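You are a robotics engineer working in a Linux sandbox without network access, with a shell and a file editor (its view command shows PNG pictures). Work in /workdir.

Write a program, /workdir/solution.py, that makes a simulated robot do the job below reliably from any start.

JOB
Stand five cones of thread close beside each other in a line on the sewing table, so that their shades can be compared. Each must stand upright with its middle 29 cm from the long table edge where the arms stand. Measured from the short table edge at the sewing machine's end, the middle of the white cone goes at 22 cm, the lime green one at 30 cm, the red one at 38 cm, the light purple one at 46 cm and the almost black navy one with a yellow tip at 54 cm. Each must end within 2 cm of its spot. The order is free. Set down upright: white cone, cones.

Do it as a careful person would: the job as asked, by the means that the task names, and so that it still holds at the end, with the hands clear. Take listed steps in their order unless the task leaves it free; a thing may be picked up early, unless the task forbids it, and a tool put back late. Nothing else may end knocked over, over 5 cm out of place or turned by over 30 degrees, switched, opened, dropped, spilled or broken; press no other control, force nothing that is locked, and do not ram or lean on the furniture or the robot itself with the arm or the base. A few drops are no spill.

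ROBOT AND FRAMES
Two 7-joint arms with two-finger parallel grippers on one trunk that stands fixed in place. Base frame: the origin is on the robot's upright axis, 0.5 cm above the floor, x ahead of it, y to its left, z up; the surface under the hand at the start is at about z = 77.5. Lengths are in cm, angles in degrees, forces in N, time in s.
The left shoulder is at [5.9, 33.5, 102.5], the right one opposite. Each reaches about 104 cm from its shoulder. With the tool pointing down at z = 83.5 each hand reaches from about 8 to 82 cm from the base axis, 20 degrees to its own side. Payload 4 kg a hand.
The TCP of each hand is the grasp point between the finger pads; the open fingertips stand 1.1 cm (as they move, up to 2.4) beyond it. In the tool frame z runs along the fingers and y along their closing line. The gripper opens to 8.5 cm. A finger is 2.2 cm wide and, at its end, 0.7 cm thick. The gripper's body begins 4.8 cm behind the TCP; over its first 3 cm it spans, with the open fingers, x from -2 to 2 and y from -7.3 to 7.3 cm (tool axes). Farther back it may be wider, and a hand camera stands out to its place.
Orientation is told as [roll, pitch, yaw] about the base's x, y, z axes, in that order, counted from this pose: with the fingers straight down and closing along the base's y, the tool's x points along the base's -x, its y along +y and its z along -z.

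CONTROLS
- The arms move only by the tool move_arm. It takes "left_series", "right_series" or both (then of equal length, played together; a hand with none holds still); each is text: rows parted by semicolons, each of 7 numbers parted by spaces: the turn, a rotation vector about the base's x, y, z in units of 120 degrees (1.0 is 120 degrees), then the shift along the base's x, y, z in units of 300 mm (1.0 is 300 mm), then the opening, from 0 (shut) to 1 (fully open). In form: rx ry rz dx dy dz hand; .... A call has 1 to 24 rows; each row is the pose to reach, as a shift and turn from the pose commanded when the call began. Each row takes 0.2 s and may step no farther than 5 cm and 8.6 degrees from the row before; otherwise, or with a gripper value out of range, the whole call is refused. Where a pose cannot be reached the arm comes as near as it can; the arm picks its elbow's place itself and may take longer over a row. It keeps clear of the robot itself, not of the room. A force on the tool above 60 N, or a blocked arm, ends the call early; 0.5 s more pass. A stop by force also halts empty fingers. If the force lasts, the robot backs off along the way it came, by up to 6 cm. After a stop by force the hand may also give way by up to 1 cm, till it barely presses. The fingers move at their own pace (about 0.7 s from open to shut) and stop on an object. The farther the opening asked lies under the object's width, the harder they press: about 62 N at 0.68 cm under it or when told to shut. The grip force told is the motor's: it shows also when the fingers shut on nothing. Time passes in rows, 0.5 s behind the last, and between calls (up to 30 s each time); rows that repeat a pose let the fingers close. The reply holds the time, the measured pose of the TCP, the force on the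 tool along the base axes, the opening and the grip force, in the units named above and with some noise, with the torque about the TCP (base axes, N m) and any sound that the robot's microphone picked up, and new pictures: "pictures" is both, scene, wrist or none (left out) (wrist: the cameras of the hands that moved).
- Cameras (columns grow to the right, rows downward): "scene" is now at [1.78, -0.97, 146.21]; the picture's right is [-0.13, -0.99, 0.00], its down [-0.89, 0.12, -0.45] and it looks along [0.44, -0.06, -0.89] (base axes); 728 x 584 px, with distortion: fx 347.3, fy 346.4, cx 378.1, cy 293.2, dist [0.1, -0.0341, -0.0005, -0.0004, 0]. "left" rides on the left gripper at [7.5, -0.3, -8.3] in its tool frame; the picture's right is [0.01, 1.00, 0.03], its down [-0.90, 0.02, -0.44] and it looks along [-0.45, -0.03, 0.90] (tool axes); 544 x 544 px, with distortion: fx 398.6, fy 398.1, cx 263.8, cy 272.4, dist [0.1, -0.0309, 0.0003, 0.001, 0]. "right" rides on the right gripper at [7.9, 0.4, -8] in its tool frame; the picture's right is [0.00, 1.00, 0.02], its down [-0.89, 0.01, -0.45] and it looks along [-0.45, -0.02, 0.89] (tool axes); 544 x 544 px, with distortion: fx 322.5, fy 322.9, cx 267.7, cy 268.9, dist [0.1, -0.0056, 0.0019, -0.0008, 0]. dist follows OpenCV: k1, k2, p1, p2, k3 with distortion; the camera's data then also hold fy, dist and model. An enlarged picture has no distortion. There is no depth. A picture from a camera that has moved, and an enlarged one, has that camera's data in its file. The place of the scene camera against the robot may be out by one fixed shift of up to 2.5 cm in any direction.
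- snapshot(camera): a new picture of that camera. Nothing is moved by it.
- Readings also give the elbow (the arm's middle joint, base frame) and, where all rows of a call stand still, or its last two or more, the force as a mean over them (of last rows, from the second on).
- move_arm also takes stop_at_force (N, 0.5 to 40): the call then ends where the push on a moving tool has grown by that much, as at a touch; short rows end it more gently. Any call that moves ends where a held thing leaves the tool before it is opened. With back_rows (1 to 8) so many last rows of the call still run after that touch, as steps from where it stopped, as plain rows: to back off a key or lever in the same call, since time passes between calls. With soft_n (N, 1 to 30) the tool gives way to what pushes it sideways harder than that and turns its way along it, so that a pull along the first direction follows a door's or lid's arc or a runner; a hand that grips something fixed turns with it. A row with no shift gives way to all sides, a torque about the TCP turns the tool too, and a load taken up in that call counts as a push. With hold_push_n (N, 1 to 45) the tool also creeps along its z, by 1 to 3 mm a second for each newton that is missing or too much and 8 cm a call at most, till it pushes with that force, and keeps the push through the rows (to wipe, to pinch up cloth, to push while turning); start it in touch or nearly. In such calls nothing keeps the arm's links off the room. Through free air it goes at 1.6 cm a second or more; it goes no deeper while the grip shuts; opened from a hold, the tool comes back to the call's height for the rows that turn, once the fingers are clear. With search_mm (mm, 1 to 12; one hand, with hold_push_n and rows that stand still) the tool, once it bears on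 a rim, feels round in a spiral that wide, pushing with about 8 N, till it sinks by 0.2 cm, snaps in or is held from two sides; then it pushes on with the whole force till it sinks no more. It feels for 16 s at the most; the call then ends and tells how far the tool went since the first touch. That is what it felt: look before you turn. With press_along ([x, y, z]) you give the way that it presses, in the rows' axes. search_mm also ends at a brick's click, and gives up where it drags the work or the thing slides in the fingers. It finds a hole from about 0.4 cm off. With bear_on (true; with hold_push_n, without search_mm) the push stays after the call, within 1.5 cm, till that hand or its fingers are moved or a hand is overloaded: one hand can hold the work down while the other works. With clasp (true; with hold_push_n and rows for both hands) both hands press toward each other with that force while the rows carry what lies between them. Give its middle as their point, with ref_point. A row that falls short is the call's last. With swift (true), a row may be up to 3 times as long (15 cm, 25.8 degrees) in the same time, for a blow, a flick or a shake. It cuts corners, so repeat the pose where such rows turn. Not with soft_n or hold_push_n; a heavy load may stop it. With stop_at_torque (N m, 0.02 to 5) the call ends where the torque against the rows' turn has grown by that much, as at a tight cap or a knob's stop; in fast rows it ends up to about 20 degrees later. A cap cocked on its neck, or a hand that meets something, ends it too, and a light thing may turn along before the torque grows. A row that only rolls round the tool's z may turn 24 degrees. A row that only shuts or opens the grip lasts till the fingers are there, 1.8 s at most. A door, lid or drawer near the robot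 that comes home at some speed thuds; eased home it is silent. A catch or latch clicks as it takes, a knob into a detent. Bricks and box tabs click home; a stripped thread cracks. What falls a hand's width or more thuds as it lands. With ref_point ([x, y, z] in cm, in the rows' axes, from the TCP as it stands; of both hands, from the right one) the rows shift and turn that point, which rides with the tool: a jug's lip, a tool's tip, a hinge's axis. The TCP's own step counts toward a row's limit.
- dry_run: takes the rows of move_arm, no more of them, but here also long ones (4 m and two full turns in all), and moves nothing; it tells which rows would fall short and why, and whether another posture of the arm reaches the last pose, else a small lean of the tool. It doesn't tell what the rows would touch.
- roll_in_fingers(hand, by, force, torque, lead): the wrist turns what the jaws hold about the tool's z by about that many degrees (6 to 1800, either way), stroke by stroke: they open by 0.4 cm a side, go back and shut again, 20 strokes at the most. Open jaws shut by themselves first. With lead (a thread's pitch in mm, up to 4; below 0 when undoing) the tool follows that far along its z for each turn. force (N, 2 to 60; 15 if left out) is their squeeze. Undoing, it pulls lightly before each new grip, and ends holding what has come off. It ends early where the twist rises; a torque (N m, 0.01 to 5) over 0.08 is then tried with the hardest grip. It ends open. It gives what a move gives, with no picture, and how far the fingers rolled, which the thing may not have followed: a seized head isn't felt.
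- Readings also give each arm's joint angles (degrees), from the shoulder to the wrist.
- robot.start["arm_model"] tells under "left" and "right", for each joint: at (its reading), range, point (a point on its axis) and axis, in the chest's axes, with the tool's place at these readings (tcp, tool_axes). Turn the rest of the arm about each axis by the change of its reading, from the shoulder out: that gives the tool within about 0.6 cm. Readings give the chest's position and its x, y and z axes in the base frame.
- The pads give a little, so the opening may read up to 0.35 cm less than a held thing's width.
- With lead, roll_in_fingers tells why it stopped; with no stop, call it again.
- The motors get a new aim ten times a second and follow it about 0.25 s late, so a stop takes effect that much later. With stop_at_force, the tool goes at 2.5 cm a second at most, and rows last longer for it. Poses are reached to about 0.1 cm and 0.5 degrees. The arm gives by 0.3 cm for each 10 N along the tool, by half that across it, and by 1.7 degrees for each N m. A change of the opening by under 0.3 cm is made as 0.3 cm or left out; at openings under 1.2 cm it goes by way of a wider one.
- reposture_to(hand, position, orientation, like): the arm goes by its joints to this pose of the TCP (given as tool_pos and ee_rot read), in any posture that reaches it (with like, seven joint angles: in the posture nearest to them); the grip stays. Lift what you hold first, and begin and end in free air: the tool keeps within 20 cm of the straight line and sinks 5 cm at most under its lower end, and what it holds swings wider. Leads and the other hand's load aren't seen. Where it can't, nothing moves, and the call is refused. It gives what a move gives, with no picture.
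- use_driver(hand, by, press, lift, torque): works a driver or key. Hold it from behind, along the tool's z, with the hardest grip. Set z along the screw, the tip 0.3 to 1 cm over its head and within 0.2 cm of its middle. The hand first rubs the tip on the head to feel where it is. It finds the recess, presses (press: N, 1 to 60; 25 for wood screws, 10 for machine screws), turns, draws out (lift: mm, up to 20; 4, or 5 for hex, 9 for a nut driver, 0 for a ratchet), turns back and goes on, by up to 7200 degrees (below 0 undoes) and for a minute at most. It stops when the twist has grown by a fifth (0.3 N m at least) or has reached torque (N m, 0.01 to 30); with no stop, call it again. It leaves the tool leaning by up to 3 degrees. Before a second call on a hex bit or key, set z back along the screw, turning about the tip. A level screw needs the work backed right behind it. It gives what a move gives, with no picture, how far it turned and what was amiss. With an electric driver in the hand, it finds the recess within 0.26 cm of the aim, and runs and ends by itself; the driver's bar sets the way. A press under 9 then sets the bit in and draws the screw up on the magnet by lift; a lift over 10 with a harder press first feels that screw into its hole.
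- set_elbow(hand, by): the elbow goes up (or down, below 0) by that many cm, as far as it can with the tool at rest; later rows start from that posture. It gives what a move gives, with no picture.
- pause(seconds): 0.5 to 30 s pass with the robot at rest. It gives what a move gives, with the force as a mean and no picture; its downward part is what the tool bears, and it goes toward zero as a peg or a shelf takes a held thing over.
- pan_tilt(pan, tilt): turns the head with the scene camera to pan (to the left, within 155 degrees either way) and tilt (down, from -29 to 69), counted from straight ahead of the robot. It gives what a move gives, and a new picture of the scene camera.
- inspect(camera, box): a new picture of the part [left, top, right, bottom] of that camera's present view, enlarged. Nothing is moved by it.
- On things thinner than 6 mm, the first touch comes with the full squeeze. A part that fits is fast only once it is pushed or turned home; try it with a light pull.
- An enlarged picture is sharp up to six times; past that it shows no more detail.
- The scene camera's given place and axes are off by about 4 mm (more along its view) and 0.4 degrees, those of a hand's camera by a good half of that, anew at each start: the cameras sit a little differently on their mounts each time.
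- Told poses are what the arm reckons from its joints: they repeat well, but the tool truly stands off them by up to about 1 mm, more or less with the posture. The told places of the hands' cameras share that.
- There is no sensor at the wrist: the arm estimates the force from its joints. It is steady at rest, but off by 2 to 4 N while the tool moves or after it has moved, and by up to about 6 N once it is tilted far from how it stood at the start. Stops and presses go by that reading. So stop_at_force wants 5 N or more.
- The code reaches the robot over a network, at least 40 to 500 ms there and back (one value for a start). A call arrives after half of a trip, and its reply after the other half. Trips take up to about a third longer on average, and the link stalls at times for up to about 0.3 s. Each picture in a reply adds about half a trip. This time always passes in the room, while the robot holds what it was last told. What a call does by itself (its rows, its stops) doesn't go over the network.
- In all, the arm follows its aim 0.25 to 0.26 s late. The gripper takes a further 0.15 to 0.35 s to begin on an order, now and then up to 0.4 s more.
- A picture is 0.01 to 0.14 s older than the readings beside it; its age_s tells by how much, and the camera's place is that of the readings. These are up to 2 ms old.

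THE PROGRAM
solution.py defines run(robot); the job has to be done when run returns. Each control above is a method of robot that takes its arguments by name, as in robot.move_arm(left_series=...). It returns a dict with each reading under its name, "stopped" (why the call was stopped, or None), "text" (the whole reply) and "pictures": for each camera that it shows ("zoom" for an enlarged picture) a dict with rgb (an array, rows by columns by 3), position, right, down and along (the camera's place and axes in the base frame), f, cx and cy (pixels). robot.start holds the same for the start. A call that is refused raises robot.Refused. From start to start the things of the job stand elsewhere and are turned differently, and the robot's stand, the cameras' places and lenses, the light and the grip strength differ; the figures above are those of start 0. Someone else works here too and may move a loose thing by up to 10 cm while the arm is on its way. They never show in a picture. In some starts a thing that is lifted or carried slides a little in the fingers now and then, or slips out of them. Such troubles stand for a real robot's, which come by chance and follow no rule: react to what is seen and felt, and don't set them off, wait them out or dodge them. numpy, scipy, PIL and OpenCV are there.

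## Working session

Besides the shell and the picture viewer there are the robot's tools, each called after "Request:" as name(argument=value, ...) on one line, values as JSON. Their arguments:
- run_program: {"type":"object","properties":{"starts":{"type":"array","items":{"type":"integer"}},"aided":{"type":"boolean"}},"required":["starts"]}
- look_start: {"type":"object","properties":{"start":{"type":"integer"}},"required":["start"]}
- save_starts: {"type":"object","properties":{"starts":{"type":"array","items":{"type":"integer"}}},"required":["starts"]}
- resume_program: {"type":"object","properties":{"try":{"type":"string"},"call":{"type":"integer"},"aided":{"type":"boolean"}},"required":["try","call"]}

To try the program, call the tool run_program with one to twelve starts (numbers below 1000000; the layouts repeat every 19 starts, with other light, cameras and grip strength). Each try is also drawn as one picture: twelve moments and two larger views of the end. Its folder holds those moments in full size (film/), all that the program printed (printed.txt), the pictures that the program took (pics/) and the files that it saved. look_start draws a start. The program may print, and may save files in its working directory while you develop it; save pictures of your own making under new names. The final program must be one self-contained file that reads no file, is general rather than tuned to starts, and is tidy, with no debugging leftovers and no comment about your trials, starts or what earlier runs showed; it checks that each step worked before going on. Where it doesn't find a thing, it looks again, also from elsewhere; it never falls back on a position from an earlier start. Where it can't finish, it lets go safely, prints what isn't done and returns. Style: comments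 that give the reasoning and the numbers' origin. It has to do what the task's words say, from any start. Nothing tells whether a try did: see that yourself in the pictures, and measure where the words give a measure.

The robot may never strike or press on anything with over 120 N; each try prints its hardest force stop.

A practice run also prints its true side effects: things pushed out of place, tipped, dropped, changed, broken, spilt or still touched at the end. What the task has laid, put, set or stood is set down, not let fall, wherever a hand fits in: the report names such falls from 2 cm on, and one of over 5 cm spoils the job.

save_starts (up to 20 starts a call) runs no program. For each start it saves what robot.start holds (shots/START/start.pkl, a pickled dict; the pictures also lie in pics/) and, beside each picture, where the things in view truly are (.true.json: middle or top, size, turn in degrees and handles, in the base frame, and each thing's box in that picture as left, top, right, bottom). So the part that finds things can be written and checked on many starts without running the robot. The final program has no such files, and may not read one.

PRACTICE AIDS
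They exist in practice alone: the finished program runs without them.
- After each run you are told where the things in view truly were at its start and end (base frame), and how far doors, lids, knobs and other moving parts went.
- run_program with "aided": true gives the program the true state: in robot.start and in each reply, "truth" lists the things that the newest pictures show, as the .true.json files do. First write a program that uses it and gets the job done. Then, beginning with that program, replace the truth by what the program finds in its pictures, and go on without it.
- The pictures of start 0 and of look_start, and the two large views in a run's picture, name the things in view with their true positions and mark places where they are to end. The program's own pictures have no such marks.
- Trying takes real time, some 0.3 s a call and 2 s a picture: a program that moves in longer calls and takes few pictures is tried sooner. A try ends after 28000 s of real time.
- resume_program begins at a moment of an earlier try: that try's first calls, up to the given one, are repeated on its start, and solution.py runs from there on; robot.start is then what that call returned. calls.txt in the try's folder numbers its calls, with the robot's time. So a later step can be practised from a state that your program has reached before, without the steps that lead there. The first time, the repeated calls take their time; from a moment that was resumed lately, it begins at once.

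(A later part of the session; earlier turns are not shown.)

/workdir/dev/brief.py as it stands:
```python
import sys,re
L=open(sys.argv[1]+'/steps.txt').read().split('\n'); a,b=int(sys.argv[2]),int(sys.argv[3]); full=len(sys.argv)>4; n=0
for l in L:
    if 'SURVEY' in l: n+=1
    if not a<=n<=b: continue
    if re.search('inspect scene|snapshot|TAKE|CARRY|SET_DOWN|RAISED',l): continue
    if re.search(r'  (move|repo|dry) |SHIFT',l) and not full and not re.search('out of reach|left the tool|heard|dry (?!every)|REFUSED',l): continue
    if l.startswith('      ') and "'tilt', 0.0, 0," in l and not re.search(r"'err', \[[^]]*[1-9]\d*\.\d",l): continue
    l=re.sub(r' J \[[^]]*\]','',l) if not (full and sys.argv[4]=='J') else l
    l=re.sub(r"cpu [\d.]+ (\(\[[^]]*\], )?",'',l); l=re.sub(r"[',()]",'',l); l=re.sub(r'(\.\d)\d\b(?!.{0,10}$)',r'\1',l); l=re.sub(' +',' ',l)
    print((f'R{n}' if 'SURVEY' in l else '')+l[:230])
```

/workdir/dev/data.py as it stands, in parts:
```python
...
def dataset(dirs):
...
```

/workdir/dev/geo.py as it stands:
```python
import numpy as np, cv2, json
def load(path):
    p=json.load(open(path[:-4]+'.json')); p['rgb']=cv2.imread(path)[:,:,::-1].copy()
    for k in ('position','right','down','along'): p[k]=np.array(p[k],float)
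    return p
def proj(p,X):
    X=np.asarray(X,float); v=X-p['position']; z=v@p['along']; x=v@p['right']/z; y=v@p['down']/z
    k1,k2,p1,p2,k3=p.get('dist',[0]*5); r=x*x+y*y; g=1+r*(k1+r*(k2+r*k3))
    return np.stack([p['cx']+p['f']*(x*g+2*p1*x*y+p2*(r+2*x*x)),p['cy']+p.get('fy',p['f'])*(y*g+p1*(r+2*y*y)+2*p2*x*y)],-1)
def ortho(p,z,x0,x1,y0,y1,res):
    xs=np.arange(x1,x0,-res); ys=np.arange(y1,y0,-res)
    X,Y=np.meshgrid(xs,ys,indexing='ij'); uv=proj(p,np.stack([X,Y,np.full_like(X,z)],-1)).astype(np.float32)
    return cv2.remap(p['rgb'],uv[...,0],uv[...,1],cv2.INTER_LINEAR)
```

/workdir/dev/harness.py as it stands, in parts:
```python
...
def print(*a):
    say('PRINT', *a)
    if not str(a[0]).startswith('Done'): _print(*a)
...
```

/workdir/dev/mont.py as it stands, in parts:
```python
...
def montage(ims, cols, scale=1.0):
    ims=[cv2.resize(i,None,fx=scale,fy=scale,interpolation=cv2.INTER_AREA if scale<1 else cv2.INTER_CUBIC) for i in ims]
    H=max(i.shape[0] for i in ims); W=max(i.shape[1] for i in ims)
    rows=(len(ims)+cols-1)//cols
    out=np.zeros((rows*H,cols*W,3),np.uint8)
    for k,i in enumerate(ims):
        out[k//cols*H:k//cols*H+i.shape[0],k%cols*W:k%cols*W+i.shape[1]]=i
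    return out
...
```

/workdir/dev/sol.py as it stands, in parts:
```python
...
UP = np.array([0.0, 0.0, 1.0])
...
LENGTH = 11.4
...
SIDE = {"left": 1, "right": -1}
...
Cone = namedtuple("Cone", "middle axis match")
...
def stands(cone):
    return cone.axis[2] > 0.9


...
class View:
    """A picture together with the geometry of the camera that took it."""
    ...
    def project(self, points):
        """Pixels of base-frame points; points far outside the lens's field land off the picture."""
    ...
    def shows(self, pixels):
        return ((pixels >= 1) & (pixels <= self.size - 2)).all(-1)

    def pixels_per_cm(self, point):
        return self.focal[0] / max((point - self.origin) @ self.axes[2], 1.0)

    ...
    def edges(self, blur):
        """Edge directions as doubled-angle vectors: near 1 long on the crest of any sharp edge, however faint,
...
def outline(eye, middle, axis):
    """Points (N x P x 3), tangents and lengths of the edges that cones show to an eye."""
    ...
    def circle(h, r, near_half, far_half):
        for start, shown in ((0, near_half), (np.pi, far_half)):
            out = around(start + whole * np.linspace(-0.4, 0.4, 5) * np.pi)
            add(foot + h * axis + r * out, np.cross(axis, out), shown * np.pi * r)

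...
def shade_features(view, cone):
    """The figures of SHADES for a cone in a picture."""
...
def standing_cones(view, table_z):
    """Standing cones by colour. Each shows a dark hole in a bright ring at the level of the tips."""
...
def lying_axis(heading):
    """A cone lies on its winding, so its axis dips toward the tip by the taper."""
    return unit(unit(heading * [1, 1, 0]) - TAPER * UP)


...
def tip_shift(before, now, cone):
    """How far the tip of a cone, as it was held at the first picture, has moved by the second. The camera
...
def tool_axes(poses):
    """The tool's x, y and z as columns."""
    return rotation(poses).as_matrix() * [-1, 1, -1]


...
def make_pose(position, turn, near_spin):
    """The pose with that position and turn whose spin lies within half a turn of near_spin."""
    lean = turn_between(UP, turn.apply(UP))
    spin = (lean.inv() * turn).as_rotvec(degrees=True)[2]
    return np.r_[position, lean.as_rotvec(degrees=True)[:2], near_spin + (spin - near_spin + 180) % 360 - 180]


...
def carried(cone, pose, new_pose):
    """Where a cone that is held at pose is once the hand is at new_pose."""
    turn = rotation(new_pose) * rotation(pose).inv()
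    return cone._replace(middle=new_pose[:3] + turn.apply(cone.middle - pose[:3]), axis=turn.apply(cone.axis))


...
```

```bash
cd /workdir && cat runs/011_start1003/printed.txt; python dev/brief.py runs/011_start1003 1 30 | cut -c1-200 | head -100
```

```text
spot err white [0.31, -0.1, -0.16] navy [0.4, -0.09, -0.16] scene shift [0.69, -1.37, -2.41]
TOPPLE red
Looking again: the red cone slipped in the fingers
Looking again: stopped in row 4 (left hand): the held thing left the tool; the commanded pose is now the measured one
TOPPLE navy
Looking again: the navy cone slipped in the fingers
Looking again: the navy cone slipped in the fingers
Looking again: the lime green cone slipped in the fingers
Looking again: the lime green cone slipped in the fingers
Looking again: the red cone slipped in the fingers
Looking again: the white cone slipped in the fingers
TRUE off [0.3, 0.3, 0.4, 0.4, 0.5] tilt [0, 0, 0, 0, 0] rounds 23
R1 31.8 #29 SURVEY 
 31.8 #30 NEXT_MOVE white left [41.8 27.0 85.6 0.0 0.0 93.1] [56.0 22.0 85.6 0.0 0.0 93.16]
 37.0 #32 LOOK_CLOSELY at [41.5 27.2] err [0.1 -0.0 -0.1] tilt 0.0 0 m 0.6
R2 67.5 #67 SURVEY 
 67.5 #68 NEXT_MOVE red left [41.4 14.0 85.6 0.0 0.0 93.1] [56.9 6.0 85.6 0.0 0.0 93.16]
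 67.5 #68 PRINT TOPPLE red
 71.5 #70 LOOK_CLOSELY at [41.2 14.2] err [0.1 0.0 -0.1] tilt 0.0 0 m 0.64
 89.9 #90 PRINT Looking again: the red cone slipped in the fingers
R3 100.0 #98 SURVEY 
 red at [48.9 15.4] err [0.4 -0.0 -0.1] tilt 92.8 92 m 0.56 off 12.38
 105.0 #100 LOOK_CLOSELY at [48.7 15.3] err [0.2 -0.1 -0.1] tilt 92.8 92 m 0.72
 109.2 #103 NEXT_MOVE red left [48.9 15.8 80.5 -22.3 11.2 243.2] [46.5 13.3 83.8 15.5 -65.98 193.28]
 129.0 #120 move left [47.6 13.8 83.8] [12.4 -8.9 -127.1] gap 0.0 26.1 F [-1.0 0.9 2.5] [stopped in row 4 left hand: the held thing left the tool; the commanded pose is now the measured one]
 129.0 #120 PRINT Looking again: stopped in row 4 left hand: the held thing left the tool; the commanded pose is now the measured one
R4 144.7 #129 SURVEY 
 red at [49.1 12.5] err [0.3 -0.2 -0.0] tilt 92.8 92 m 0.67 off 10.13
 149.6 #131 LOOK_CLOSELY at [48.9 12.7] err [0.1 -0.0 -0.0] tilt 92.8 92 m 0.74
 153.8 #134 NEXT_MOVE lime green left [43.0 1.4 85.6 0.0 0.0 93.1] [56.5 14.0 85.6 0.0 0.0 93.16]
 157.7 #136 LOOK_CLOSELY at [42.9 1.2] err [0.0 -0.0 -0.0] tilt 0.0 0 m 0.63
R5 194.7 #179 SURVEY 
 red at [49.1 12.5] err [0.3 -0.3 -0.0] tilt 92.8 92 m 0.66 off 10.18
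 199.6 #181 LOOK_CLOSELY at [49.0 12.7] err [0.2 -0.0 -0.0] tilt 92.8 92 m 0.76
 203.7 #184 NEXT_MOVE navy right [38.1 -23.3 85.6 0.0 0.0 -86.8] [57.8 -9.9 85.6 0.0 0.0 -86.84]
 203.7 #184 PRINT TOPPLE navy
 206.2 #186 LOOK_CLOSELY at [38.1 -23.4] err [-0.0 0.0 -0.0] tilt 0.0 0 m 0.65
 228.0 #210 PRINT Looking again: the navy cone slipped in the fingers
R6 237.4 #218 SURVEY 
 navy at [43.2 -15.7] err [-0.1 0.2 -0.1] tilt 92.8 92 m 0.8 off 15.72
 red at [49.1 12.5] err [0.3 -0.2 -0.0] tilt 92.8 92 m 0.65 off 10.15
 242.2 #220 LOOK_CLOSELY at [43.2 -15.9] err [-0.1 0.0 -0.1] tilt 92.8 92 m 0.78
 248.6 #224 LOOK_CLOSELY at [49.0 12.7] err [0.2 -0.0 -0.0] tilt 92.8 92 m 0.75
 253.0 #227 NEXT_MOVE navy left [42.6 -15.9 80.5 -1.0 -44.9 178.7] [44.8 -15.9 83.8 -35.9 31.53 228.72]
R7 300.3 #262 SURVEY 
 red at [49.1 12.5] err [0.3 -0.2 -0.0] tilt 92.8 92 m 0.66 off 10.17
 305.2 #264 LOOK_CLOSELY at [49.0 12.7] err [0.2 -0.0 -0.0] tilt 92.8 92 m 0.74
 309.5 #267 NEXT_MOVE navy right [44.0 -16.6 85.6 0.0 0.0 -86.8] [57.8 -9.9 85.6 0.0 0.0 -86.84]
 311.9 #269 LOOK_CLOSELY at [44.0 -16.7] err [-0.1 0.0 -0.0] tilt 0.0 0 m 0.65
 332.9 #293 PRINT Looking again: the navy cone slipped in the fingers
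R8 341.1 #301 SURVEY 
 red at [49.1 12.5] err [0.3 -0.2 -0.0] tilt 92.8 92 m 0.66 off 10.17
 345.9 #303 LOOK_CLOSELY at [49.0 12.7] err [0.2 -0.0 -0.0] tilt 92.8 92 m 0.75
 350.2 #306 NEXT_MOVE navy right [53.4 -12.0 85.6 0.0 0.0 -86.8] [57.8 -9.9 85.6 0.0 0.0 -86.84]
 352.9 #308 LOOK_CLOSELY at [53.4 -12.0] err [-0.1 0.1 -0.0] tilt 0.0 0 m 0.67
R9 378.9 #335 SURVEY 
 red at [49.1 12.5] err [0.3 -0.2 -0.0] tilt 92.8 92 m 0.67 off 10.18
 383.9 #337 LOOK_CLOSELY at [48.9 12.7] err [0.1 -0.0 -0.0] tilt 92.8 92 m 0.75
 388.4 #340 NEXT_MOVE light purple right [52.7 -33.2 85.6 0.0 0.0 -86.8] [57.4 -1.9 85.6 0.0 0.0 -86.84]
 390.9 #342 LOOK_CLOSELY at [52.6 -33.3] err [-0.0 0.0 -0.1] tilt 0.0 0 m 0.48
R10 434.7 #395 SURVEY 
 red at [48.6 13.2] err [-0.1 0.4 -0.0] tilt 92.8 92 m 0.6 off 10.99
 439.8 #397 LOOK_CLOSELY at [48.9 12.7] err [0.1 -0.0 -0.0] tilt 92.8 92 m 0.73
 444.1 #400 NEXT_MOVE lime green left [56.5 14.0 85.6 0.0 0.0 93.1] [46.8 25.5 85.6 0.0 0.0 93.16]
 448.2 #402 LOOK_CLOSELY at [56.6 14.0] err [0.0 -0.1 -0.0] tilt 0.0 0 m 0.62
 471.9 #430 PRINT Looking again: the lime green cone slipped in the fingers
R11 481.0 #438 SURVEY 
 red at [49.1 12.5] err [0.3 -0.3 -0.0] tilt 92.8 92 m 0.69 off 10.18
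 486.2 #440 LOOK_CLOSELY at [49.0 12.7] err [0.2 -0.0 -0.0] tilt 92.8 92 m 0.75
 490.4 #443 NEXT_MOVE lime green left [49.1 0.2 85.6 0.0 0.0 93.1] [56.5 14.0 85.6 0.0 0.0 93.16]
 493.9 #445 LOOK_CLOSELY at [49.1 0.2] err [0.1 -0.0 -0.0] tilt 0.0 0 m 0.64
R12 527.0 #482 SURVEY 
 red at [49.1 12.5] err [0.3 -0.2 -0.0] tilt 92.8 92 m 0.66 off 10.18
 532.2 #484 LOOK_CLOSELY at [48.9 12.7] err [0.1 -0.0 -0.0] tilt 92.8 92 m 0.75
 536.6 #487 NEXT_MOVE lime green left [56.5 14.0 85.6 0.0 0.0 93.1] [48.1 1.5 85.6 0.0 0.0 93.16]
 540.6 #489 LOOK_CLOSELY at [56.6 13.9] err [0.1 -0.0 -0.0] tilt 0.0 0 m 0.62
R13 572.9 #524 SURVEY 
 red at [49.1 12.5] err [0.3 -0.2 -0.0] tilt 92.8 92 m 0.72 off 10.18
 578.0 #526 LOOK_CLOSELY at [48.9 12.7] err [0.1 -0.1 -0.0] tilt 92.8 92 m 0.76
 582.2 #529 NEXT_MOVE lime green left [48.3 1.5 85.6 0.0 0.0 93.1] [56.5 14.0 85.6 0.0 0.0 93.16]
 585.6 #531 LOOK_CLOSELY at [48.2 1.5] err [0.0 -0.0 -0.0] tilt 0.0 0 m 0.63
R14 616.7 #566 SURVEY 
 red at [49.1 12.5] err [0.3 -0.2 -0.0] tilt 92.8 92 m 0.66 off 10.16
 622.5 #568 LOOK_CLOSELY at [49.0 12.7] err [0.2 -0.0 -0.0] tilt 92.8 92 m 0.75
 627.5 #571 NEXT_MOVE lime green left [56.5 14.0 85.6 0.0 0.0 93.1] [46.8 25.5 85.6 0.0 0.0 93.16]
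 631.2 #573 LOOK_CLOSELY at [56.5 14.0] err [0.0 -0.0 -0.0] tilt 0.0 0 m 0.62
 664.1 #614 PRINT Looking again: the lime green cone slipped in the fingers
R15 674.6 #622 SURVEY 
 red at [48.6 13.2] err [-0.1 0.4 -0.0] tilt 92.8 92 m 0.62 off 11.02
 680.3 #624 LOOK_CLOSELY at [49.0 12.7] err [0.2 -0.0 -0.0] tilt 92.8 92 m 0.75
 685.2 #627 NEXT_MOVE lime green left [42.5 -6.5 85.6 0.0 0.0 93.1] [56.5 14.0 85.6 0.0 0.0 93.16]
 689.5 #629 LOOK_CLOSELY at [42.4 -6.5] err [0.0 -0.0 -0.0] tilt 0.0 0 m 0.65
R16 727.7 #674 SURVEY 
 red at [49.1 12.5] err [0.3 -0.2 -0.0] tilt 92.8 92 m 0.67 off 10.17
 733.4 #676 LOOK_CLOSELY at [49.0 12.7] err [0.2 -0.0 -0.0] tilt 92.8 92 m 0.77
 738.4 #679 NEXT_MOVE lime green left [56.5 13.9 85.6 0.0 0.0 93.1] [46.8 25.5 85.6 0.0 0.0 93.16]
 742.3 #681 LOOK_CLOSELY at [56.5 13.9] err [0.0 -0.1 -0.0] tilt 0.0 0 m 0.6
R17 806.5 #766 SURVEY 
 red at [49.1 12.5] err [0.3 -0.2 -0.0] tilt 92.8 92 m 0.67 off 10.17
 811.7 #768 LOOK_CLOSELY at [48.9 12.7] err [0.1 -0.1 -0.0] tilt 92.8 92 m 0.74
 816.0 #771 NEXT_MOVE white left [56.1 21.9 85.6 0.0 0.0 93.1] [37.2 18.9 85.6 0.0 0.0 93.16]
 821.4 #773 LOOK_CLOSELY at [56.2 22.0] err [0.1 -0.0 -0.1] tilt 0.0 0 m 0.51
R18 874.2 #842 SURVEY 
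 red at [49.1 12.5] err [0.3 -0.2 -0.0] tilt 92.8 92 m 0.67 off 10.19
 880.0 #844 LOOK_CLOSELY at [49.0 12.7] err [0.2 -0.0 -0.0] tilt 92.8 92 m 0.75
 885.0 #847 NEXT_MOVE red left [49.2 13.2 80.5 -22.0 11.7 241.9] [47.0 12.6 83.8 59.8 -31.91 241.92]
 904.2 #861 PRINT Looking again: the red cone slipped in the fingers
R19 920.6 #870 SURVEY 
 red at [48.7 13.1] err [-0.2 0.4 -0.1] tilt 92.8 92 m 0.62 off 10.84
 926.4 #872 LOOK_CLOSELY at [49.1 12.5] err [0.1 -0.1 -0.1] tilt 92.8 92 m 0.72
 931.3 #875 NEXT_MOVE red left [49.3 13.0 80.5 -22.0 11.8 241.7] [47.0 12.6 83.8 59.7 -32.04 241.79]
R20 979.1 #909 SURVEY 
```

```bash
cd /workdir && python dev/brief.py runs/011_start10 3 3 1 | cut -c1-200; grep -n "snapshot" runs/011_start10/steps.txt | sed -n 40,62p
```

```text
R3 120.9 #113 SURVEY 
 white at [45.6 36.6] err [-0.0 0.4 -0.6] tilt 92.8 92 m 0.55 off 13.75
 125.5 #114 move left [45.5 39.6 98.2] [0.3 12.4 90.3] gap 8.5 0.1 F [1.4 0.2 2.4] 
 125.5 #115 LOOK_CLOSELY at [45.6 36.8] err [-0.0 0.6 -0.6] tilt 92.8 92 m 0.43
 127.5 #116 move left [44.8 37.0 106.3] [0.1 12.2 90.3] gap 8.5 0.0 F [0.1 1.1 0.0] 
 129.4 #117 repo left [42.9 31.0 118.0] [-0.2 35.0 90.1] gap 8.5 0.0 F [0.0 0.5 -0.6] 
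 129.4 #118 dry every row is in reach
 129.4 #118 NEXT_MOVE white left [45.8 37.4 81.2 -42.7 14.2 71.6] [44.8 35.4 84.5 34.7 -32.84 46.6]
 131.9 #119 move left [48.0 43.7 95.8] [-0.3 45.2 71.0] gap 6.6 0.1 F [1.5 0.0 1.4] 
 133.1 #120 move left [48.0 43.8 87.8] [0.4 45.2 72.0] gap 6.6 0.0 F [0.0 -0.8 2.2] 
 137.7 #121 move left [45.7 37.3 81.2] [0.1 44.5 71.8] gap 6.6 0.2 F [0.8 -0.5 0.7] 
 139.9 #123 move left [45.8 37.3 81.3] [0.0 44.5 71.7] gap 3.8 62.4 F [0.0 -0.3 3.4] 
 139.9 #127 dry every row is in reach
 142.4 #128 move left [45.8 37.3 82.5] [0.0 44.5 71.7] gap 3.8 62.7 F [1.8 0.7 -1.6] 
 142.4 #129 SHIFT 0.0 true lift -0.2 tilt 92
 143.7 #130 move left [45.8 37.4 83.8] [0.0 44.4 71.7] gap 3.8 62.6 F [0.3 0.4 -1.1] 
 143.7 #131 SHIFT 0.0 true lift 1.1 tilt 92
 144.7 #132 move left [45.6 36.5 83.8] [0.0 44.4 71.7] gap 3.8 62.5 F [0.8 1.1 -0.9] 
 144.7 #133 SHIFT 0.0 true lift 1.1 tilt 92
 146.6 #134 move left [45.4 36.2 84.6] [-7.8 22.1 64.1] gap 3.8 61.6 F [0.1 -0.5 -0.3] 
 146.6 #135 SHIFT 1.6 true lift 0.0 tilt 70
 148.2 #136 move left [45.4 36.2 83.8] [-7.8 22.3 64.1] gap 3.8 62.9 F [1.3 0.4 2.0] ["stopped in row 1 left hand: the force on the tool changed by as much as was asked; the commanded pose now lies on
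 149.4 #137 move left [45.4 36.3 83.7] [-7.7 22.5 63.9] gap 3.8 63.0 F [0.7 0.7 1.0] ["stopped in row 1 left hand: the force on the tool changed by as much as was asked; the commanded pose now lies on
 149.4 #137 PRINT Looking again: the white cone slipped in the fingers
 150.6 #138 move left [45.4 36.3 83.7] [-7.9 21.8 63.9] gap 6.6 0.1 F [0.3 0.5 1.2] 
 152.0 #139 move left [45.8 39.9 92.4] [-7.9 21.8 63.9] gap 6.6 0.1 F [-0.9 -0.8 -0.6] 
 152.9 #140 move left [45.8 40.0 95.8] [-7.9 21.7 63.9] gap 6.6 0.0 F [0.6 -0.1 0.2] 
 154.5 #141 move left [44.9 37.2 106.3] [-7.9 21.8 63.9] gap 6.6 0.1 F [2.2 -0.1 0.4] 
 155.7 #142 move left [44.9 37.2 106.3] [-7.9 21.8 63.9] gap 8.5 0.2 F [2.2 -0.1 0.6] 
 158.0 #143 repo left [42.9 31.0 118.0] [-0.3 35.0 89.7] gap 8.5 0.1 F [1.5 0.4 0.9] 
151: 120.9 #113     snapshot right pic 49
159: 125.5 #115     snapshot left pic 50
168: 137.7 #122     snapshot left pic 51
171: 139.9 #124     snapshot left pic 52
173: 139.9 #126     snapshot right pic 54
176: 142.4 #129     snapshot left pic 55
179: 143.7 #131     snapshot left pic 56
182: 144.7 #133     snapshot left pic 57
185: 146.6 #135     snapshot left pic 58
199: 158.0 #145     snapshot left pic 60
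200: 158.0 #146     snapshot right pic 61
208: 162.6 #148     snapshot left pic 62
217: 174.6 #155     snapshot left pic 63
220: 176.8 #157     snapshot left pic 64
222: 176.8 #159     snapshot right pic 66
225: 179.1 #162     snapshot left pic 67
228: 180.4 #164     snapshot left pic 68
231: 181.4 #166     snapshot left pic 69
234: 183.1 #168     snapshot left pic 70
248: 196.3 #178     snapshot left pic 72
249: 196.3 #179     snapshot right pic 73
257: 201.1 #181     snapshot left pic 74
266: 213.1 #188     snapshot left pic 75
```

```bash
cd /workdir && ls runs/011_start10/pics | sed -n 100,125p; cat dev/mont.py; cat dev/data.py
```

```text
132_right.png
135_left.json
135_left.png
143_left.json
143_left.png
145_left.json
145_left.png
146_zoom.json
146_zoom.png
148_right.json
148_right.png
151_left.json
151_left.png
153_left.json
153_left.png
155_left.json
155_left.png
157_left.json
157_left.png
168_zoom.json
168_zoom.png
169_left.json
169_left.png
170_right.json
170_right.png
172_left.json
import sys, cv2, numpy as np, os
def montage(ims, cols, scale=1.0):
    ims=[cv2.resize(i,None,fx=scale,fy=scale,interpolation=cv2.INTER_AREA if scale<1 else cv2.INTER_CUBIC) for i in ims]
    H=max(i.shape[0] for i in ims); W=max(i.shape[1] for i in ims)
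    rows=(len(ims)+cols-1)//cols
    out=np.zeros((rows*H,cols*W,3),np.uint8)
    for k,i in enumerate(ims):
        out[k//cols*H:k//cols*H+i.shape[0],k%cols*W:k%cols*W+i.shape[1]]=i
    return out
if __name__=='__main__':
    out,cols,scale=sys.argv[1],int(sys.argv[2]),float(sys.argv[3])
    ims=[]
    for f in sys.argv[4:]:
        im=cv2.imread(f); cv2.putText(im,os.path.basename(f)[:-4],(5,25),0,.8,(0,255,255),2); ims.append(im)
    cv2.imwrite(out,montage(ims,cols,scale))
import json,glob,os,numpy as np,cv2
from geo import load
NAMES=['white','green','red','purple','navy']
def dataset(dirs):
    for d in dirs:
        L=json.load(open(d+'/log.json')); F=sorted(glob.glob(d+'/pics/*.png'))
        by={c:[f for f in F if f.endswith(c+'.png')] for c in('left','right','scene','zoom')}
        full=[(i,[t for t in l['truth'] if 'cone' in t['name']]) for i,l in enumerate(L)]
        full=[f for f in full if len(f[1])==5]
        z0=[t for l in L for t in l['truth'] if 'table' in t['name']][0]['top'][2]
        for i,l in enumerate(L):
            f=by[l['cam']].pop(0); cones={}
            near=[x for x in full if x[0]<=i][-1:]+[x for x in full if x[0]>i][:1]
            ts=[t for t in l['truth'] if 'cone' in t['name']]
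            if len(ts)==5: cones=dict(zip(NAMES,ts))
            else:
                for t in ts:
                    dd=[min(np.hypot(*(np.array(t['centre'])-x[1][k]['centre'])[:2]) for x in near) for k in range(5)]
                    if min(dd)<3: cones[NAMES[int(np.argmin(dd))]]=t
            every=dict(zip(NAMES,near[0][1])); every.update(cones)
            yield dict(file=f,cam=l['cam'],tag=l['tag'],cones=cones,every=every,z0=z0,read=l['read'],dir=d,
                       table=[t for l in L for t in l['truth'] if 'table' in t['name']][0])
```

```bash
cd /workdir/dev && cat > pic.py <<'E'
import sys,cv2
from data import dataset
from mont import montage
D=list(dataset([sys.argv[1]]))
ims=[]
for k in sys.argv[4:]:
    im=cv2.imread(D[int(k)]['file']); cv2.putText(im,k,(5,25),0,.8,(0,255,255),2); ims.append(im)
cv2.imwrite('/workdir/dev/a.png',montage(ims,int(sys.argv[2]),float(sys.argv[3])))
E
python pic.py ../runs/011_start10 3 0.8 52 57 58
```

```text
(no output)
```

View /workdir/dev/a.png

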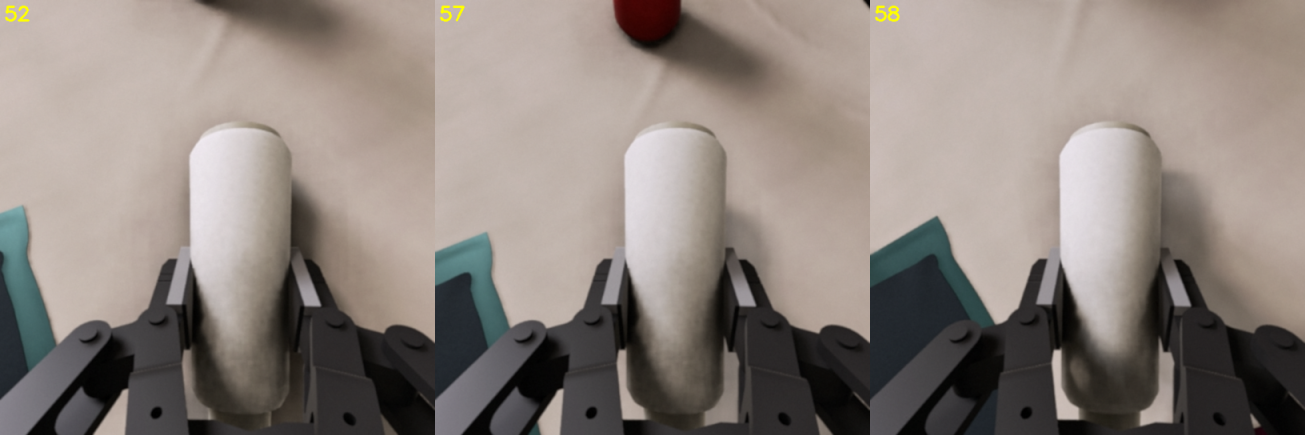

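```bash
cd /workdir && python dev/brief.py runs/011_start1 7 11 | cut -c1-200 | head -40; grep -n "inspect scene" runs/011_start1/steps.txt | tail -2; cat dev/t9.py; cat dev/geo.py | head -30
```

```text
R7 339.8 #247 SURVEY 
 red at [57.0 12.2] err [-0.2 0.2 -0.1] tilt 92.8 92 m 0.66 off 4.24
 white at [53.1 0.4] err [-3.1 0.1 -0.2] tilt 0.0 0 m 0.31 off 23.73
 346.4 #249 LOOK_CLOSELY at [57.1 12.5] err [-0.1 0.5 -0.1] tilt 92.8 92 m 0.65
 351.6 #252 NEXT_MOVE white left [54.9 24.2 85.7 0.0 0.0 93.2] [54.9 24.1 85.7 0.0 0.0 93.28]
 355.9 #254 LOOK_CLOSELY at [54.9 24.0] err [-0.1 0.2 -0.2] tilt 0.0 0 m 0.4
R8 362.6 #260 SURVEY 
 red at [57.0 12.2] err [-0.2 0.2 -0.1] tilt 92.8 92 m 0.66 off 4.25
 white at [53.1 0.4] err [-3.1 0.1 -0.2] tilt 0.0 0 m 0.32 off 23.72
 370.0 #262 LOOK_CLOSELY at [57.2 12.5] err [-0.0 0.5 -0.1] tilt 92.8 92 m 0.65
 376.0 #265 NEXT_MOVE white left [54.9 24.2 85.7 0.0 0.0 93.2] [54.9 24.1 85.7 0.0 0.0 93.28]
 380.5 #267 LOOK_CLOSELY at [54.9 24.0] err [-0.1 0.2 -0.2] tilt 0.0 0 m 0.41
R9 387.4 #273 SURVEY 
 red at [57.0 12.2] err [-0.2 0.2 -0.1] tilt 92.8 92 m 0.66 off 4.26
 white at [53.1 0.4] err [-3.1 0.1 -0.2] tilt 0.0 0 m 0.31 off 23.73
 394.1 #275 LOOK_CLOSELY at [57.1 12.5] err [-0.1 0.5 -0.1] tilt 92.8 92 m 0.64
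 399.4 #278 NEXT_MOVE white left [54.9 24.2 85.7 0.0 0.0 93.2] [54.9 24.1 85.7 0.0 0.0 93.28]
 403.8 #280 LOOK_CLOSELY at [54.9 24.0] err [-0.1 0.2 -0.2] tilt 0.0 0 m 0.39
R10 410.6 #286 SURVEY 
 red at [57.0 12.2] err [-0.2 0.2 -0.1] tilt 92.8 92 m 0.64 off 4.25
 white at [53.1 0.4] err [-3.1 0.1 -0.2] tilt 0.0 0 m 0.31 off 23.72
 417.9 #288 LOOK_CLOSELY at [57.1 12.5] err [-0.1 0.5 -0.1] tilt 92.8 92 m 0.65
 424.0 #291 NEXT_MOVE white left [54.9 24.2 85.7 0.0 0.0 93.2] [54.9 24.1 85.7 0.0 0.0 93.28]
 429.1 #293 LOOK_CLOSELY at [54.9 24.0] err [-0.1 0.2 -0.2] tilt 0.0 0 m 0.41
R11 436.7 #299 SURVEY 
 red at [57.0 12.1] err [-0.2 0.1 -0.1] tilt 92.8 92 m 0.66 off 4.22
 white at [53.1 0.4] err [-3.1 0.1 -0.2] tilt 0.0 0 m 0.31 off 23.73
 444.2 #301 LOOK_CLOSELY at [57.1 12.5] err [-0.1 0.5 -0.1] tilt 92.8 92 m 0.65
 450.2 #304 NEXT_MOVE white left [54.9 24.2 85.7 0.0 0.0 93.2] [54.9 24.1 85.7 0.0 0.0 93.28]
 455.3 #306 LOOK_CLOSELY at [54.9 24.0] err [-0.1 0.2 -0.2] tilt 0.0 0 m 0.4
1024:1050.7 #622     inspect scene pic 252
1047:1074.1 #635     inspect scene pic 257
import sys,glob; sys.path.insert(0,'dev')
from sol import *; import sol; from data import *; from geo import load
sol.GOOD_MATCH=0.1
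N=dict(zip(NAMES,SPOT_ALONG)); ms=[]; bad=[]; F={c:[] for c in SPOT_ALONG}
def table_of(d):
    T=d['table']; a=np.radians(T['yaw']-90); ex=np.array([np.cos(a),np.sin(a),0]); al=np.cross(ex,UP)
    return Table(np.array(T['top'])-30.5*ex-38*al,ex)
for n,d in enumerate(dataset(sorted(glob.glob('runs/00[67]_*')))):
    if d['cam']=='scene' or d['tag'] not in('survey','look_closely','carry','measure_table') or (d['tag'] in('survey','carry') and n%2): continue
    v=View(load(d['file'])); tb=table_of(d); tol=4.5 if d['cam']=='zoom' else 1.3
    S={c:x for c,x in standing_cones(v,d['z0']).items() if tb.carries(x.middle)}
    for nm,t in d['every'].items():
        got=S.get(N[nm])
        if got is None: continue
        if apart(got.middle,np.array(t['centre']))>tol: bad.append((d['file'][5:],d['tag'],nm,round(got.match,2),(got.middle-t['centre']).round(1)))
        else: ms.append((got.match,d['file'][5:],d['tag'],nm)); F[N[nm]].append(shade_features(v,got))
print(len(ms)); 
for m in sorted(ms)[:8]: print('low',round(m[0],2),*m[1:])
for b in sorted(bad,key=lambda b:-b[3])[:12]: print('bad',*b)
for c,f in F.items():
    f=np.array(f); print(c,len(f),f.mean(0).round(2),f.std(0).round(2),np.linalg.norm((f-SHADES[c][0])/SHADES[c][1],axis=1).max().round(1))
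import numpy as np, cv2, json
def load(path):
    p=json.load(open(path[:-4]+'.json')); p['rgb']=cv2.imread(path)[:,:,::-1].copy()
    for k in ('position','right','down','along'): p[k]=np.array(p[k],float)
    return p
def proj(p,X):
    X=np.asarray(X,float); v=X-p['position']; z=v@p['along']; x=v@p['right']/z; y=v@p['down']/z
    k1,k2,p1,p2,k3=p.get('dist',[0]*5); r=x*x+y*y; g=1+r*(k1+r*(k2+r*k3))
    return np.stack([p['cx']+p['f']*(x*g+2*p1*x*y+p2*(r+2*x*x)),p['cy']+p.get('fy',p['f'])*(y*g+p1*(r+2*y*y)+2*p2*x*y)],-1)
def ortho(p,z,x0,x1,y0,y1,res):
    xs=np.arange(x1,x0,-res); ys=np.arange(y1,y0,-res)
    X,Y=np.meshgrid(xs,ys,indexing='ij'); uv=proj(p,np.stack([X,Y,np.full_like(X,z)],-1)).astype(np.float32)
    return cv2.remap(p['rgb'],uv[...,0],uv[...,1],cv2.INTER_LINEAR)
```

```bash
cd /workdir/dev && cat > t14.py <<'E'
from sol import *; from data import *; from geo import load; from mont import montage
D=list(dataset(['../runs/011_start1'])); ims=[]
for k in (257,258,259):
    d=D[k]; v=View(load(d['file'])); im=cv2.imread(d['file'])
    for c,x in standing_cones(v,d['z0']-0.2).items():
        print(k,c,x.middle.round(1),round(x.match,2),shade_features(v,x).round(2))
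        P,_,w=outline(v.origin,x.middle[None],x.axis[None])
        for p,ww in zip(v.project(P)[0],w[0]):
            if ww>0: cv2.circle(im,tuple(int(a) for a in p),1,(0,255,0) if c!='white' else (255,0,255),-1)
    ims.append(cv2.resize(im,None,fx=544/im.shape[0],fy=544/im.shape[0]))
cv2.imwrite('a.png',np.hstack(ims[1:]))
E
python t14.py
```

```text
257 navy [34.7 -5.7 83.5] 0.56 [-2.51 -0.09  0.29 -0.75]
257 white [57.6 25.9 83.5] 0.39 [-0.15  0.01 -0.02  0.  ]
257 light purple [58.5  1.5 83.5] 0.44 [-0.88  0.03  0.23 -0.01]
257 lime green [43.6  3.9 83.5] 0.46 [-1.08 -0.19 -0.73  0.  ]
258 navy [33.6 -6.1 83.5] 0.65 [-2.05 -0.24  0.31 -0.45]
258 light purple [56.2  0.6 83.5] 0.6 [-0.75  0.04  0.3   0.04]
258 lime green [41.9  2.9 83.5] 0.62 [-0.85 -0.22 -0.77  0.03]
258 white [55.  24.1 83.5] 0.5 [-0.21  0.02 -0.03  0.03]
259 navy [33.8 -6.5 83.5] 0.66 [-1.1  -0.18  0.35 -0.79]
259 light purple [56.5  0.5 83.5] 0.5 [-0.1   0.02  0.26  0.  ]
259 lime green [42.2  2.7 83.5] 0.6 [-0.11 -0.17 -0.46  0.01]
259 white [53.1  0.4 83.5] 0.32 [-0.77  0.04 -0.02 -0.05]
```

View /workdir/dev/a.png

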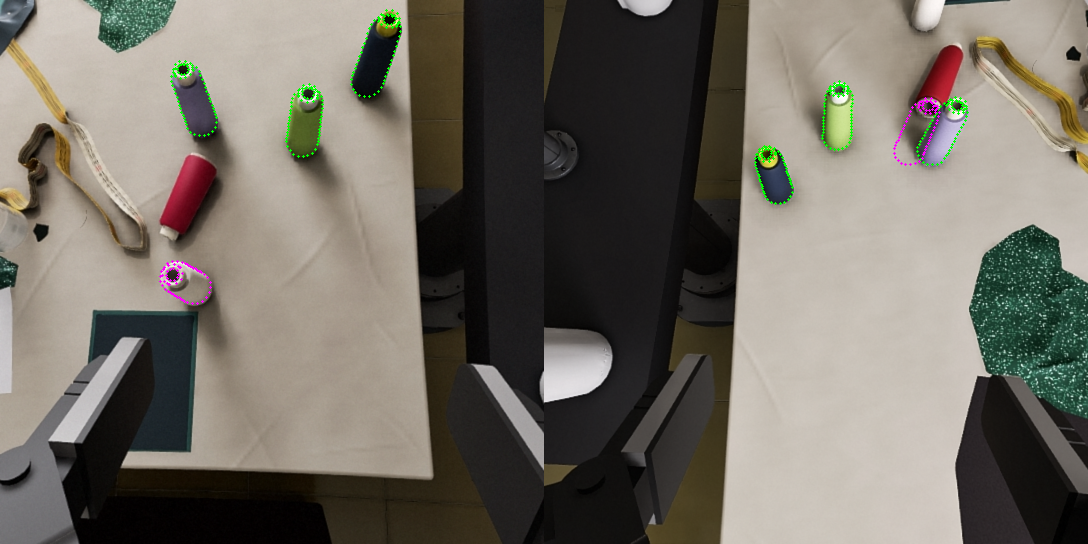

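```bash
cd /workdir/dev && cp sol.py sol_v3.py && cat > t15.py <<'E'
from sol import *; from data import *; from geo import load
import pickle,glob
# collect carries: first own-hand picture + later ones, with true cone pose
def axis_of(t):
    return t
D=list(dataset(['../runs/011_start10']))
print(D[52]['cones']['white']); print(D[58]['cones']['white']); print(D[52]['tag'],D[51]['tag'],D[52]['read'].keys())
E
python t15.py
```

```text
{'name': 'cone of thread', 'centre': [45.5, 36.3, 80.8], 'size': [4.3, 4.3, 11.5], 'yaw': 159.0, 'tilt': 92, 'foot_top_z': [77.6, 84.1]}
{'name': 'cone of thread', 'centre': [45.2, 35.5, 83.8], 'size': [4.3, 4.3, 11.5], 'yaw': 172.0, 'tilt': 70, 'foot_top_z': [79.0, 88.6]}
carry take dict_keys(['time_s', 'left_tool_pos', 'left_ee_rot', 'left_ft_force', 'left_mean force', 'left_ft_torque', 'left_finger_gap', 'left_finger_force', 'left_joint angles', 'left_elbow', 'right_tool_pos', 'right_ee_rot', 'right_ft_force', 'right_mean force', 'right_ft_torque', 'right_finger_gap', 'right_finger_force', 'right_joint angles', 'right_elbow'])
```

```bash
cd /workdir/dev && cat > t15.py <<'E'
from sol import *; from data import *; from geo import load
import pickle,glob,time
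def pose_of(d,h): return make_pose(d['read'][h+'_tool_pos'],Rotation.from_euler('xyz',d['read'][h+'_ee_rot'],degrees=True),0)
def true_cone(d,h):
    p=pose_of(d,h); t=min(d['every'].values(),key=lambda t:np.linalg.norm(p[:3]-t['centre']))
    if t['tilt']<20: return Cone(np.array(t['centre']),UP,1),t
    A=tool_axes(p); a=np.cross(A[:,1],UP); a*=-np.sign(a@A[:,2])
    return Cone(np.array(t['centre']),lying_axis(a),1),t
def end_shift(before, now, cone):
    ends=[cone.middle + cone.axis * (LENGTH / 2 - 1), cone.middle - cone.axis * (LENGTH / 2 - 1)]
    point,radius=(ends[0],1.2) if stands(cone) else min(((ends[0],1.6),(ends[1],2.4)),key=lambda e:np.linalg.norm(before.project(e[0])-before.centre))
    centre, scale = before.project(point), before.pixels_per_cm(point)
    if not before.shows(centre): return -1
    low, high = (np.clip(centre + side * radius * scale, 0, before.size).astype(int) for side in (-1, 1))
    likeness = cv2.matchTemplate(now.edges(3.0), before.edges(3.0)[low[1]:high[1], low[0]:high[0]], cv2.TM_CCORR)
    return np.linalg.norm(cv2.minMaxLoc(likeness)[3] - low) / scale
if __name__=='__main__':
  out=[]
  for r in sorted(glob.glob('../runs/01[01]_*')):
    L=json.load(open(r+'/log.json'))
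    first=None
    for k,d in enumerate(dataset([r])):
        h=d['cam']
        if d['tag']!='carry': first=None; continue
        if h not in SIDE or d['read'][h+'_finger_gap']>6: continue
        if first is None:
            cone,t=true_cone(d,h); first=(d,None,cone,pose_of(d,h)); n=0; continue
        n+=1
        exp=carried(first[2],first[3],pose_of(d,h)); ts=[t for t in L[k]['truth'] if 'cone' in t['name']]
        t=min(ts,key=lambda t:np.linalg.norm(exp.middle-t['centre']))
        slip=np.linalg.norm(exp.middle-t['centre']); dt=t['tilt']-np.degrees(np.arccos(np.clip(exp.axis[2],-1,1)))
        if stands(first[2]) and slip<0.4 and n%5: continue
        if first[1] is None: first=(first[0],View(load(first[0]['file'])),*first[2:])
        v=View(load(d['file']))
        out.append((r[8:],k,stands(first[2]),round(slip,1),round(dt),round(tip_shift(first[1],v,first[2]),2),round(end_shift(first[1],v,first[2]),2)))
  pickle.dump(out,open('t15.pkl','wb'))
  for st in (True,False):
    firm=[o for o in out if o[2]==st and o[3]<0.4 and abs(o[4])<4]
    print('standing' if st else 'lying','firm',len(firm),'max old',max(o[5] for o in firm),'max new',max(o[6] for o in firm), 'unseen',sum(o[6]<0 for o in firm))
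    for o in out:
        if o[2]==st and (o not in firm or o[6]>0.3): print('  ',*o)
E
time python t15.py
```

```text
standing firm 96 max old 50.43 max new 33.86 unseen 23
   010_start6 78 True 2.5 3 4.78 2.67
   011_start1003 42 True 0.1 1 0.67 5.42
   011_start1003 67 True 0.1 1 7.82 7.82
   011_start1003 72 True 0.0 1 7.85 7.89
   011_start1003 89 True 0.1 0 26.67 33.86
   011_start1003 122 True 0.1 0 11.65 2.53
   011_start1003 124 True 2.5 3 0.03 0.03
   011_start1003 138 True 0.1 0 5.55 11.61
   011_start1003 183 True 2.6 2 0.0 -1
   011_start1003 216 True 0.1 1 12.54 15.38
   011_start1003 234 True 0.1 1 50.43 31.97
   011_start1003 262 True 0.1 1 6.19 2.7
   011_start1003 428 True 1.2 1 0.0 -1
   011_start8 23 True 2.6 0 2.17 4.86
lying firm 95 max old 6.99 max new 12.85 unseen 8
   011_start10 160 False 0.7 1 0.09 0.77
   011_start10 161 False 0.6 1 4.8 0.78
   011_start1003 51 False 0.1 -1 0.24 11.42
   011_start1003 52 False 0.1 -1 4.42 11.42
   011_start1003 53 False 0.0 0 4.3 11.42
   011_start1003 372 False 1.3 -1 13.25 13.2
   011_start1003 381 False 0.0 -1 2.27 2.18
   011_start1003 382 False 0.1 -1 4.77 4.56
   011_start1003 383 False 0.1 -1 6.99 12.85
   011_start1003 384 False 0.1 -1 5.5 6.8
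   011_start1003 385 False 0.1 0 5.52 4.45
   011_start1003 386 False 0.1 0 5.43 4.35
   011_start1003 387 False 0.1 0 5.43 6.19
real	0m20.270s
user	0m19.775s
sys	0m0.444s
```

```bash
cd /workdir/dev && ls ../runs/011_start1003/pics | cut -d_ -f1 | sort -n | tail -1; sed -i "s#F=sorted(glob.glob(d+'/pics/\*.png'))#F=sorted(glob.glob(d+'/pics/*.png'),key=lambda f:int(os.path.basename(f).split('_')[0]))#" data.py && time python t15.py
```

```text
1104
standing firm 96 max old 0.06 max new 0.04 unseen 0
   010_start6 78 True 2.5 3 4.78 2.67
   011_start1003 124 True 2.5 3 1.98 1.83
   011_start1003 183 True 2.6 2 3.64 1.94
   011_start1003 428 True 1.2 1 1.27 1.27
   011_start8 23 True 2.6 0 2.17 4.86
lying firm 95 max old 5.21 max new 0.05 unseen 0
   011_start10 160 False 0.7 1 0.09 0.77
   011_start10 161 False 0.6 1 4.8 0.78
   011_start1003 372 False 1.3 -1 0.93 0.94
real	0m23.232s
user	0m22.885s
sys	0m0.450s
```

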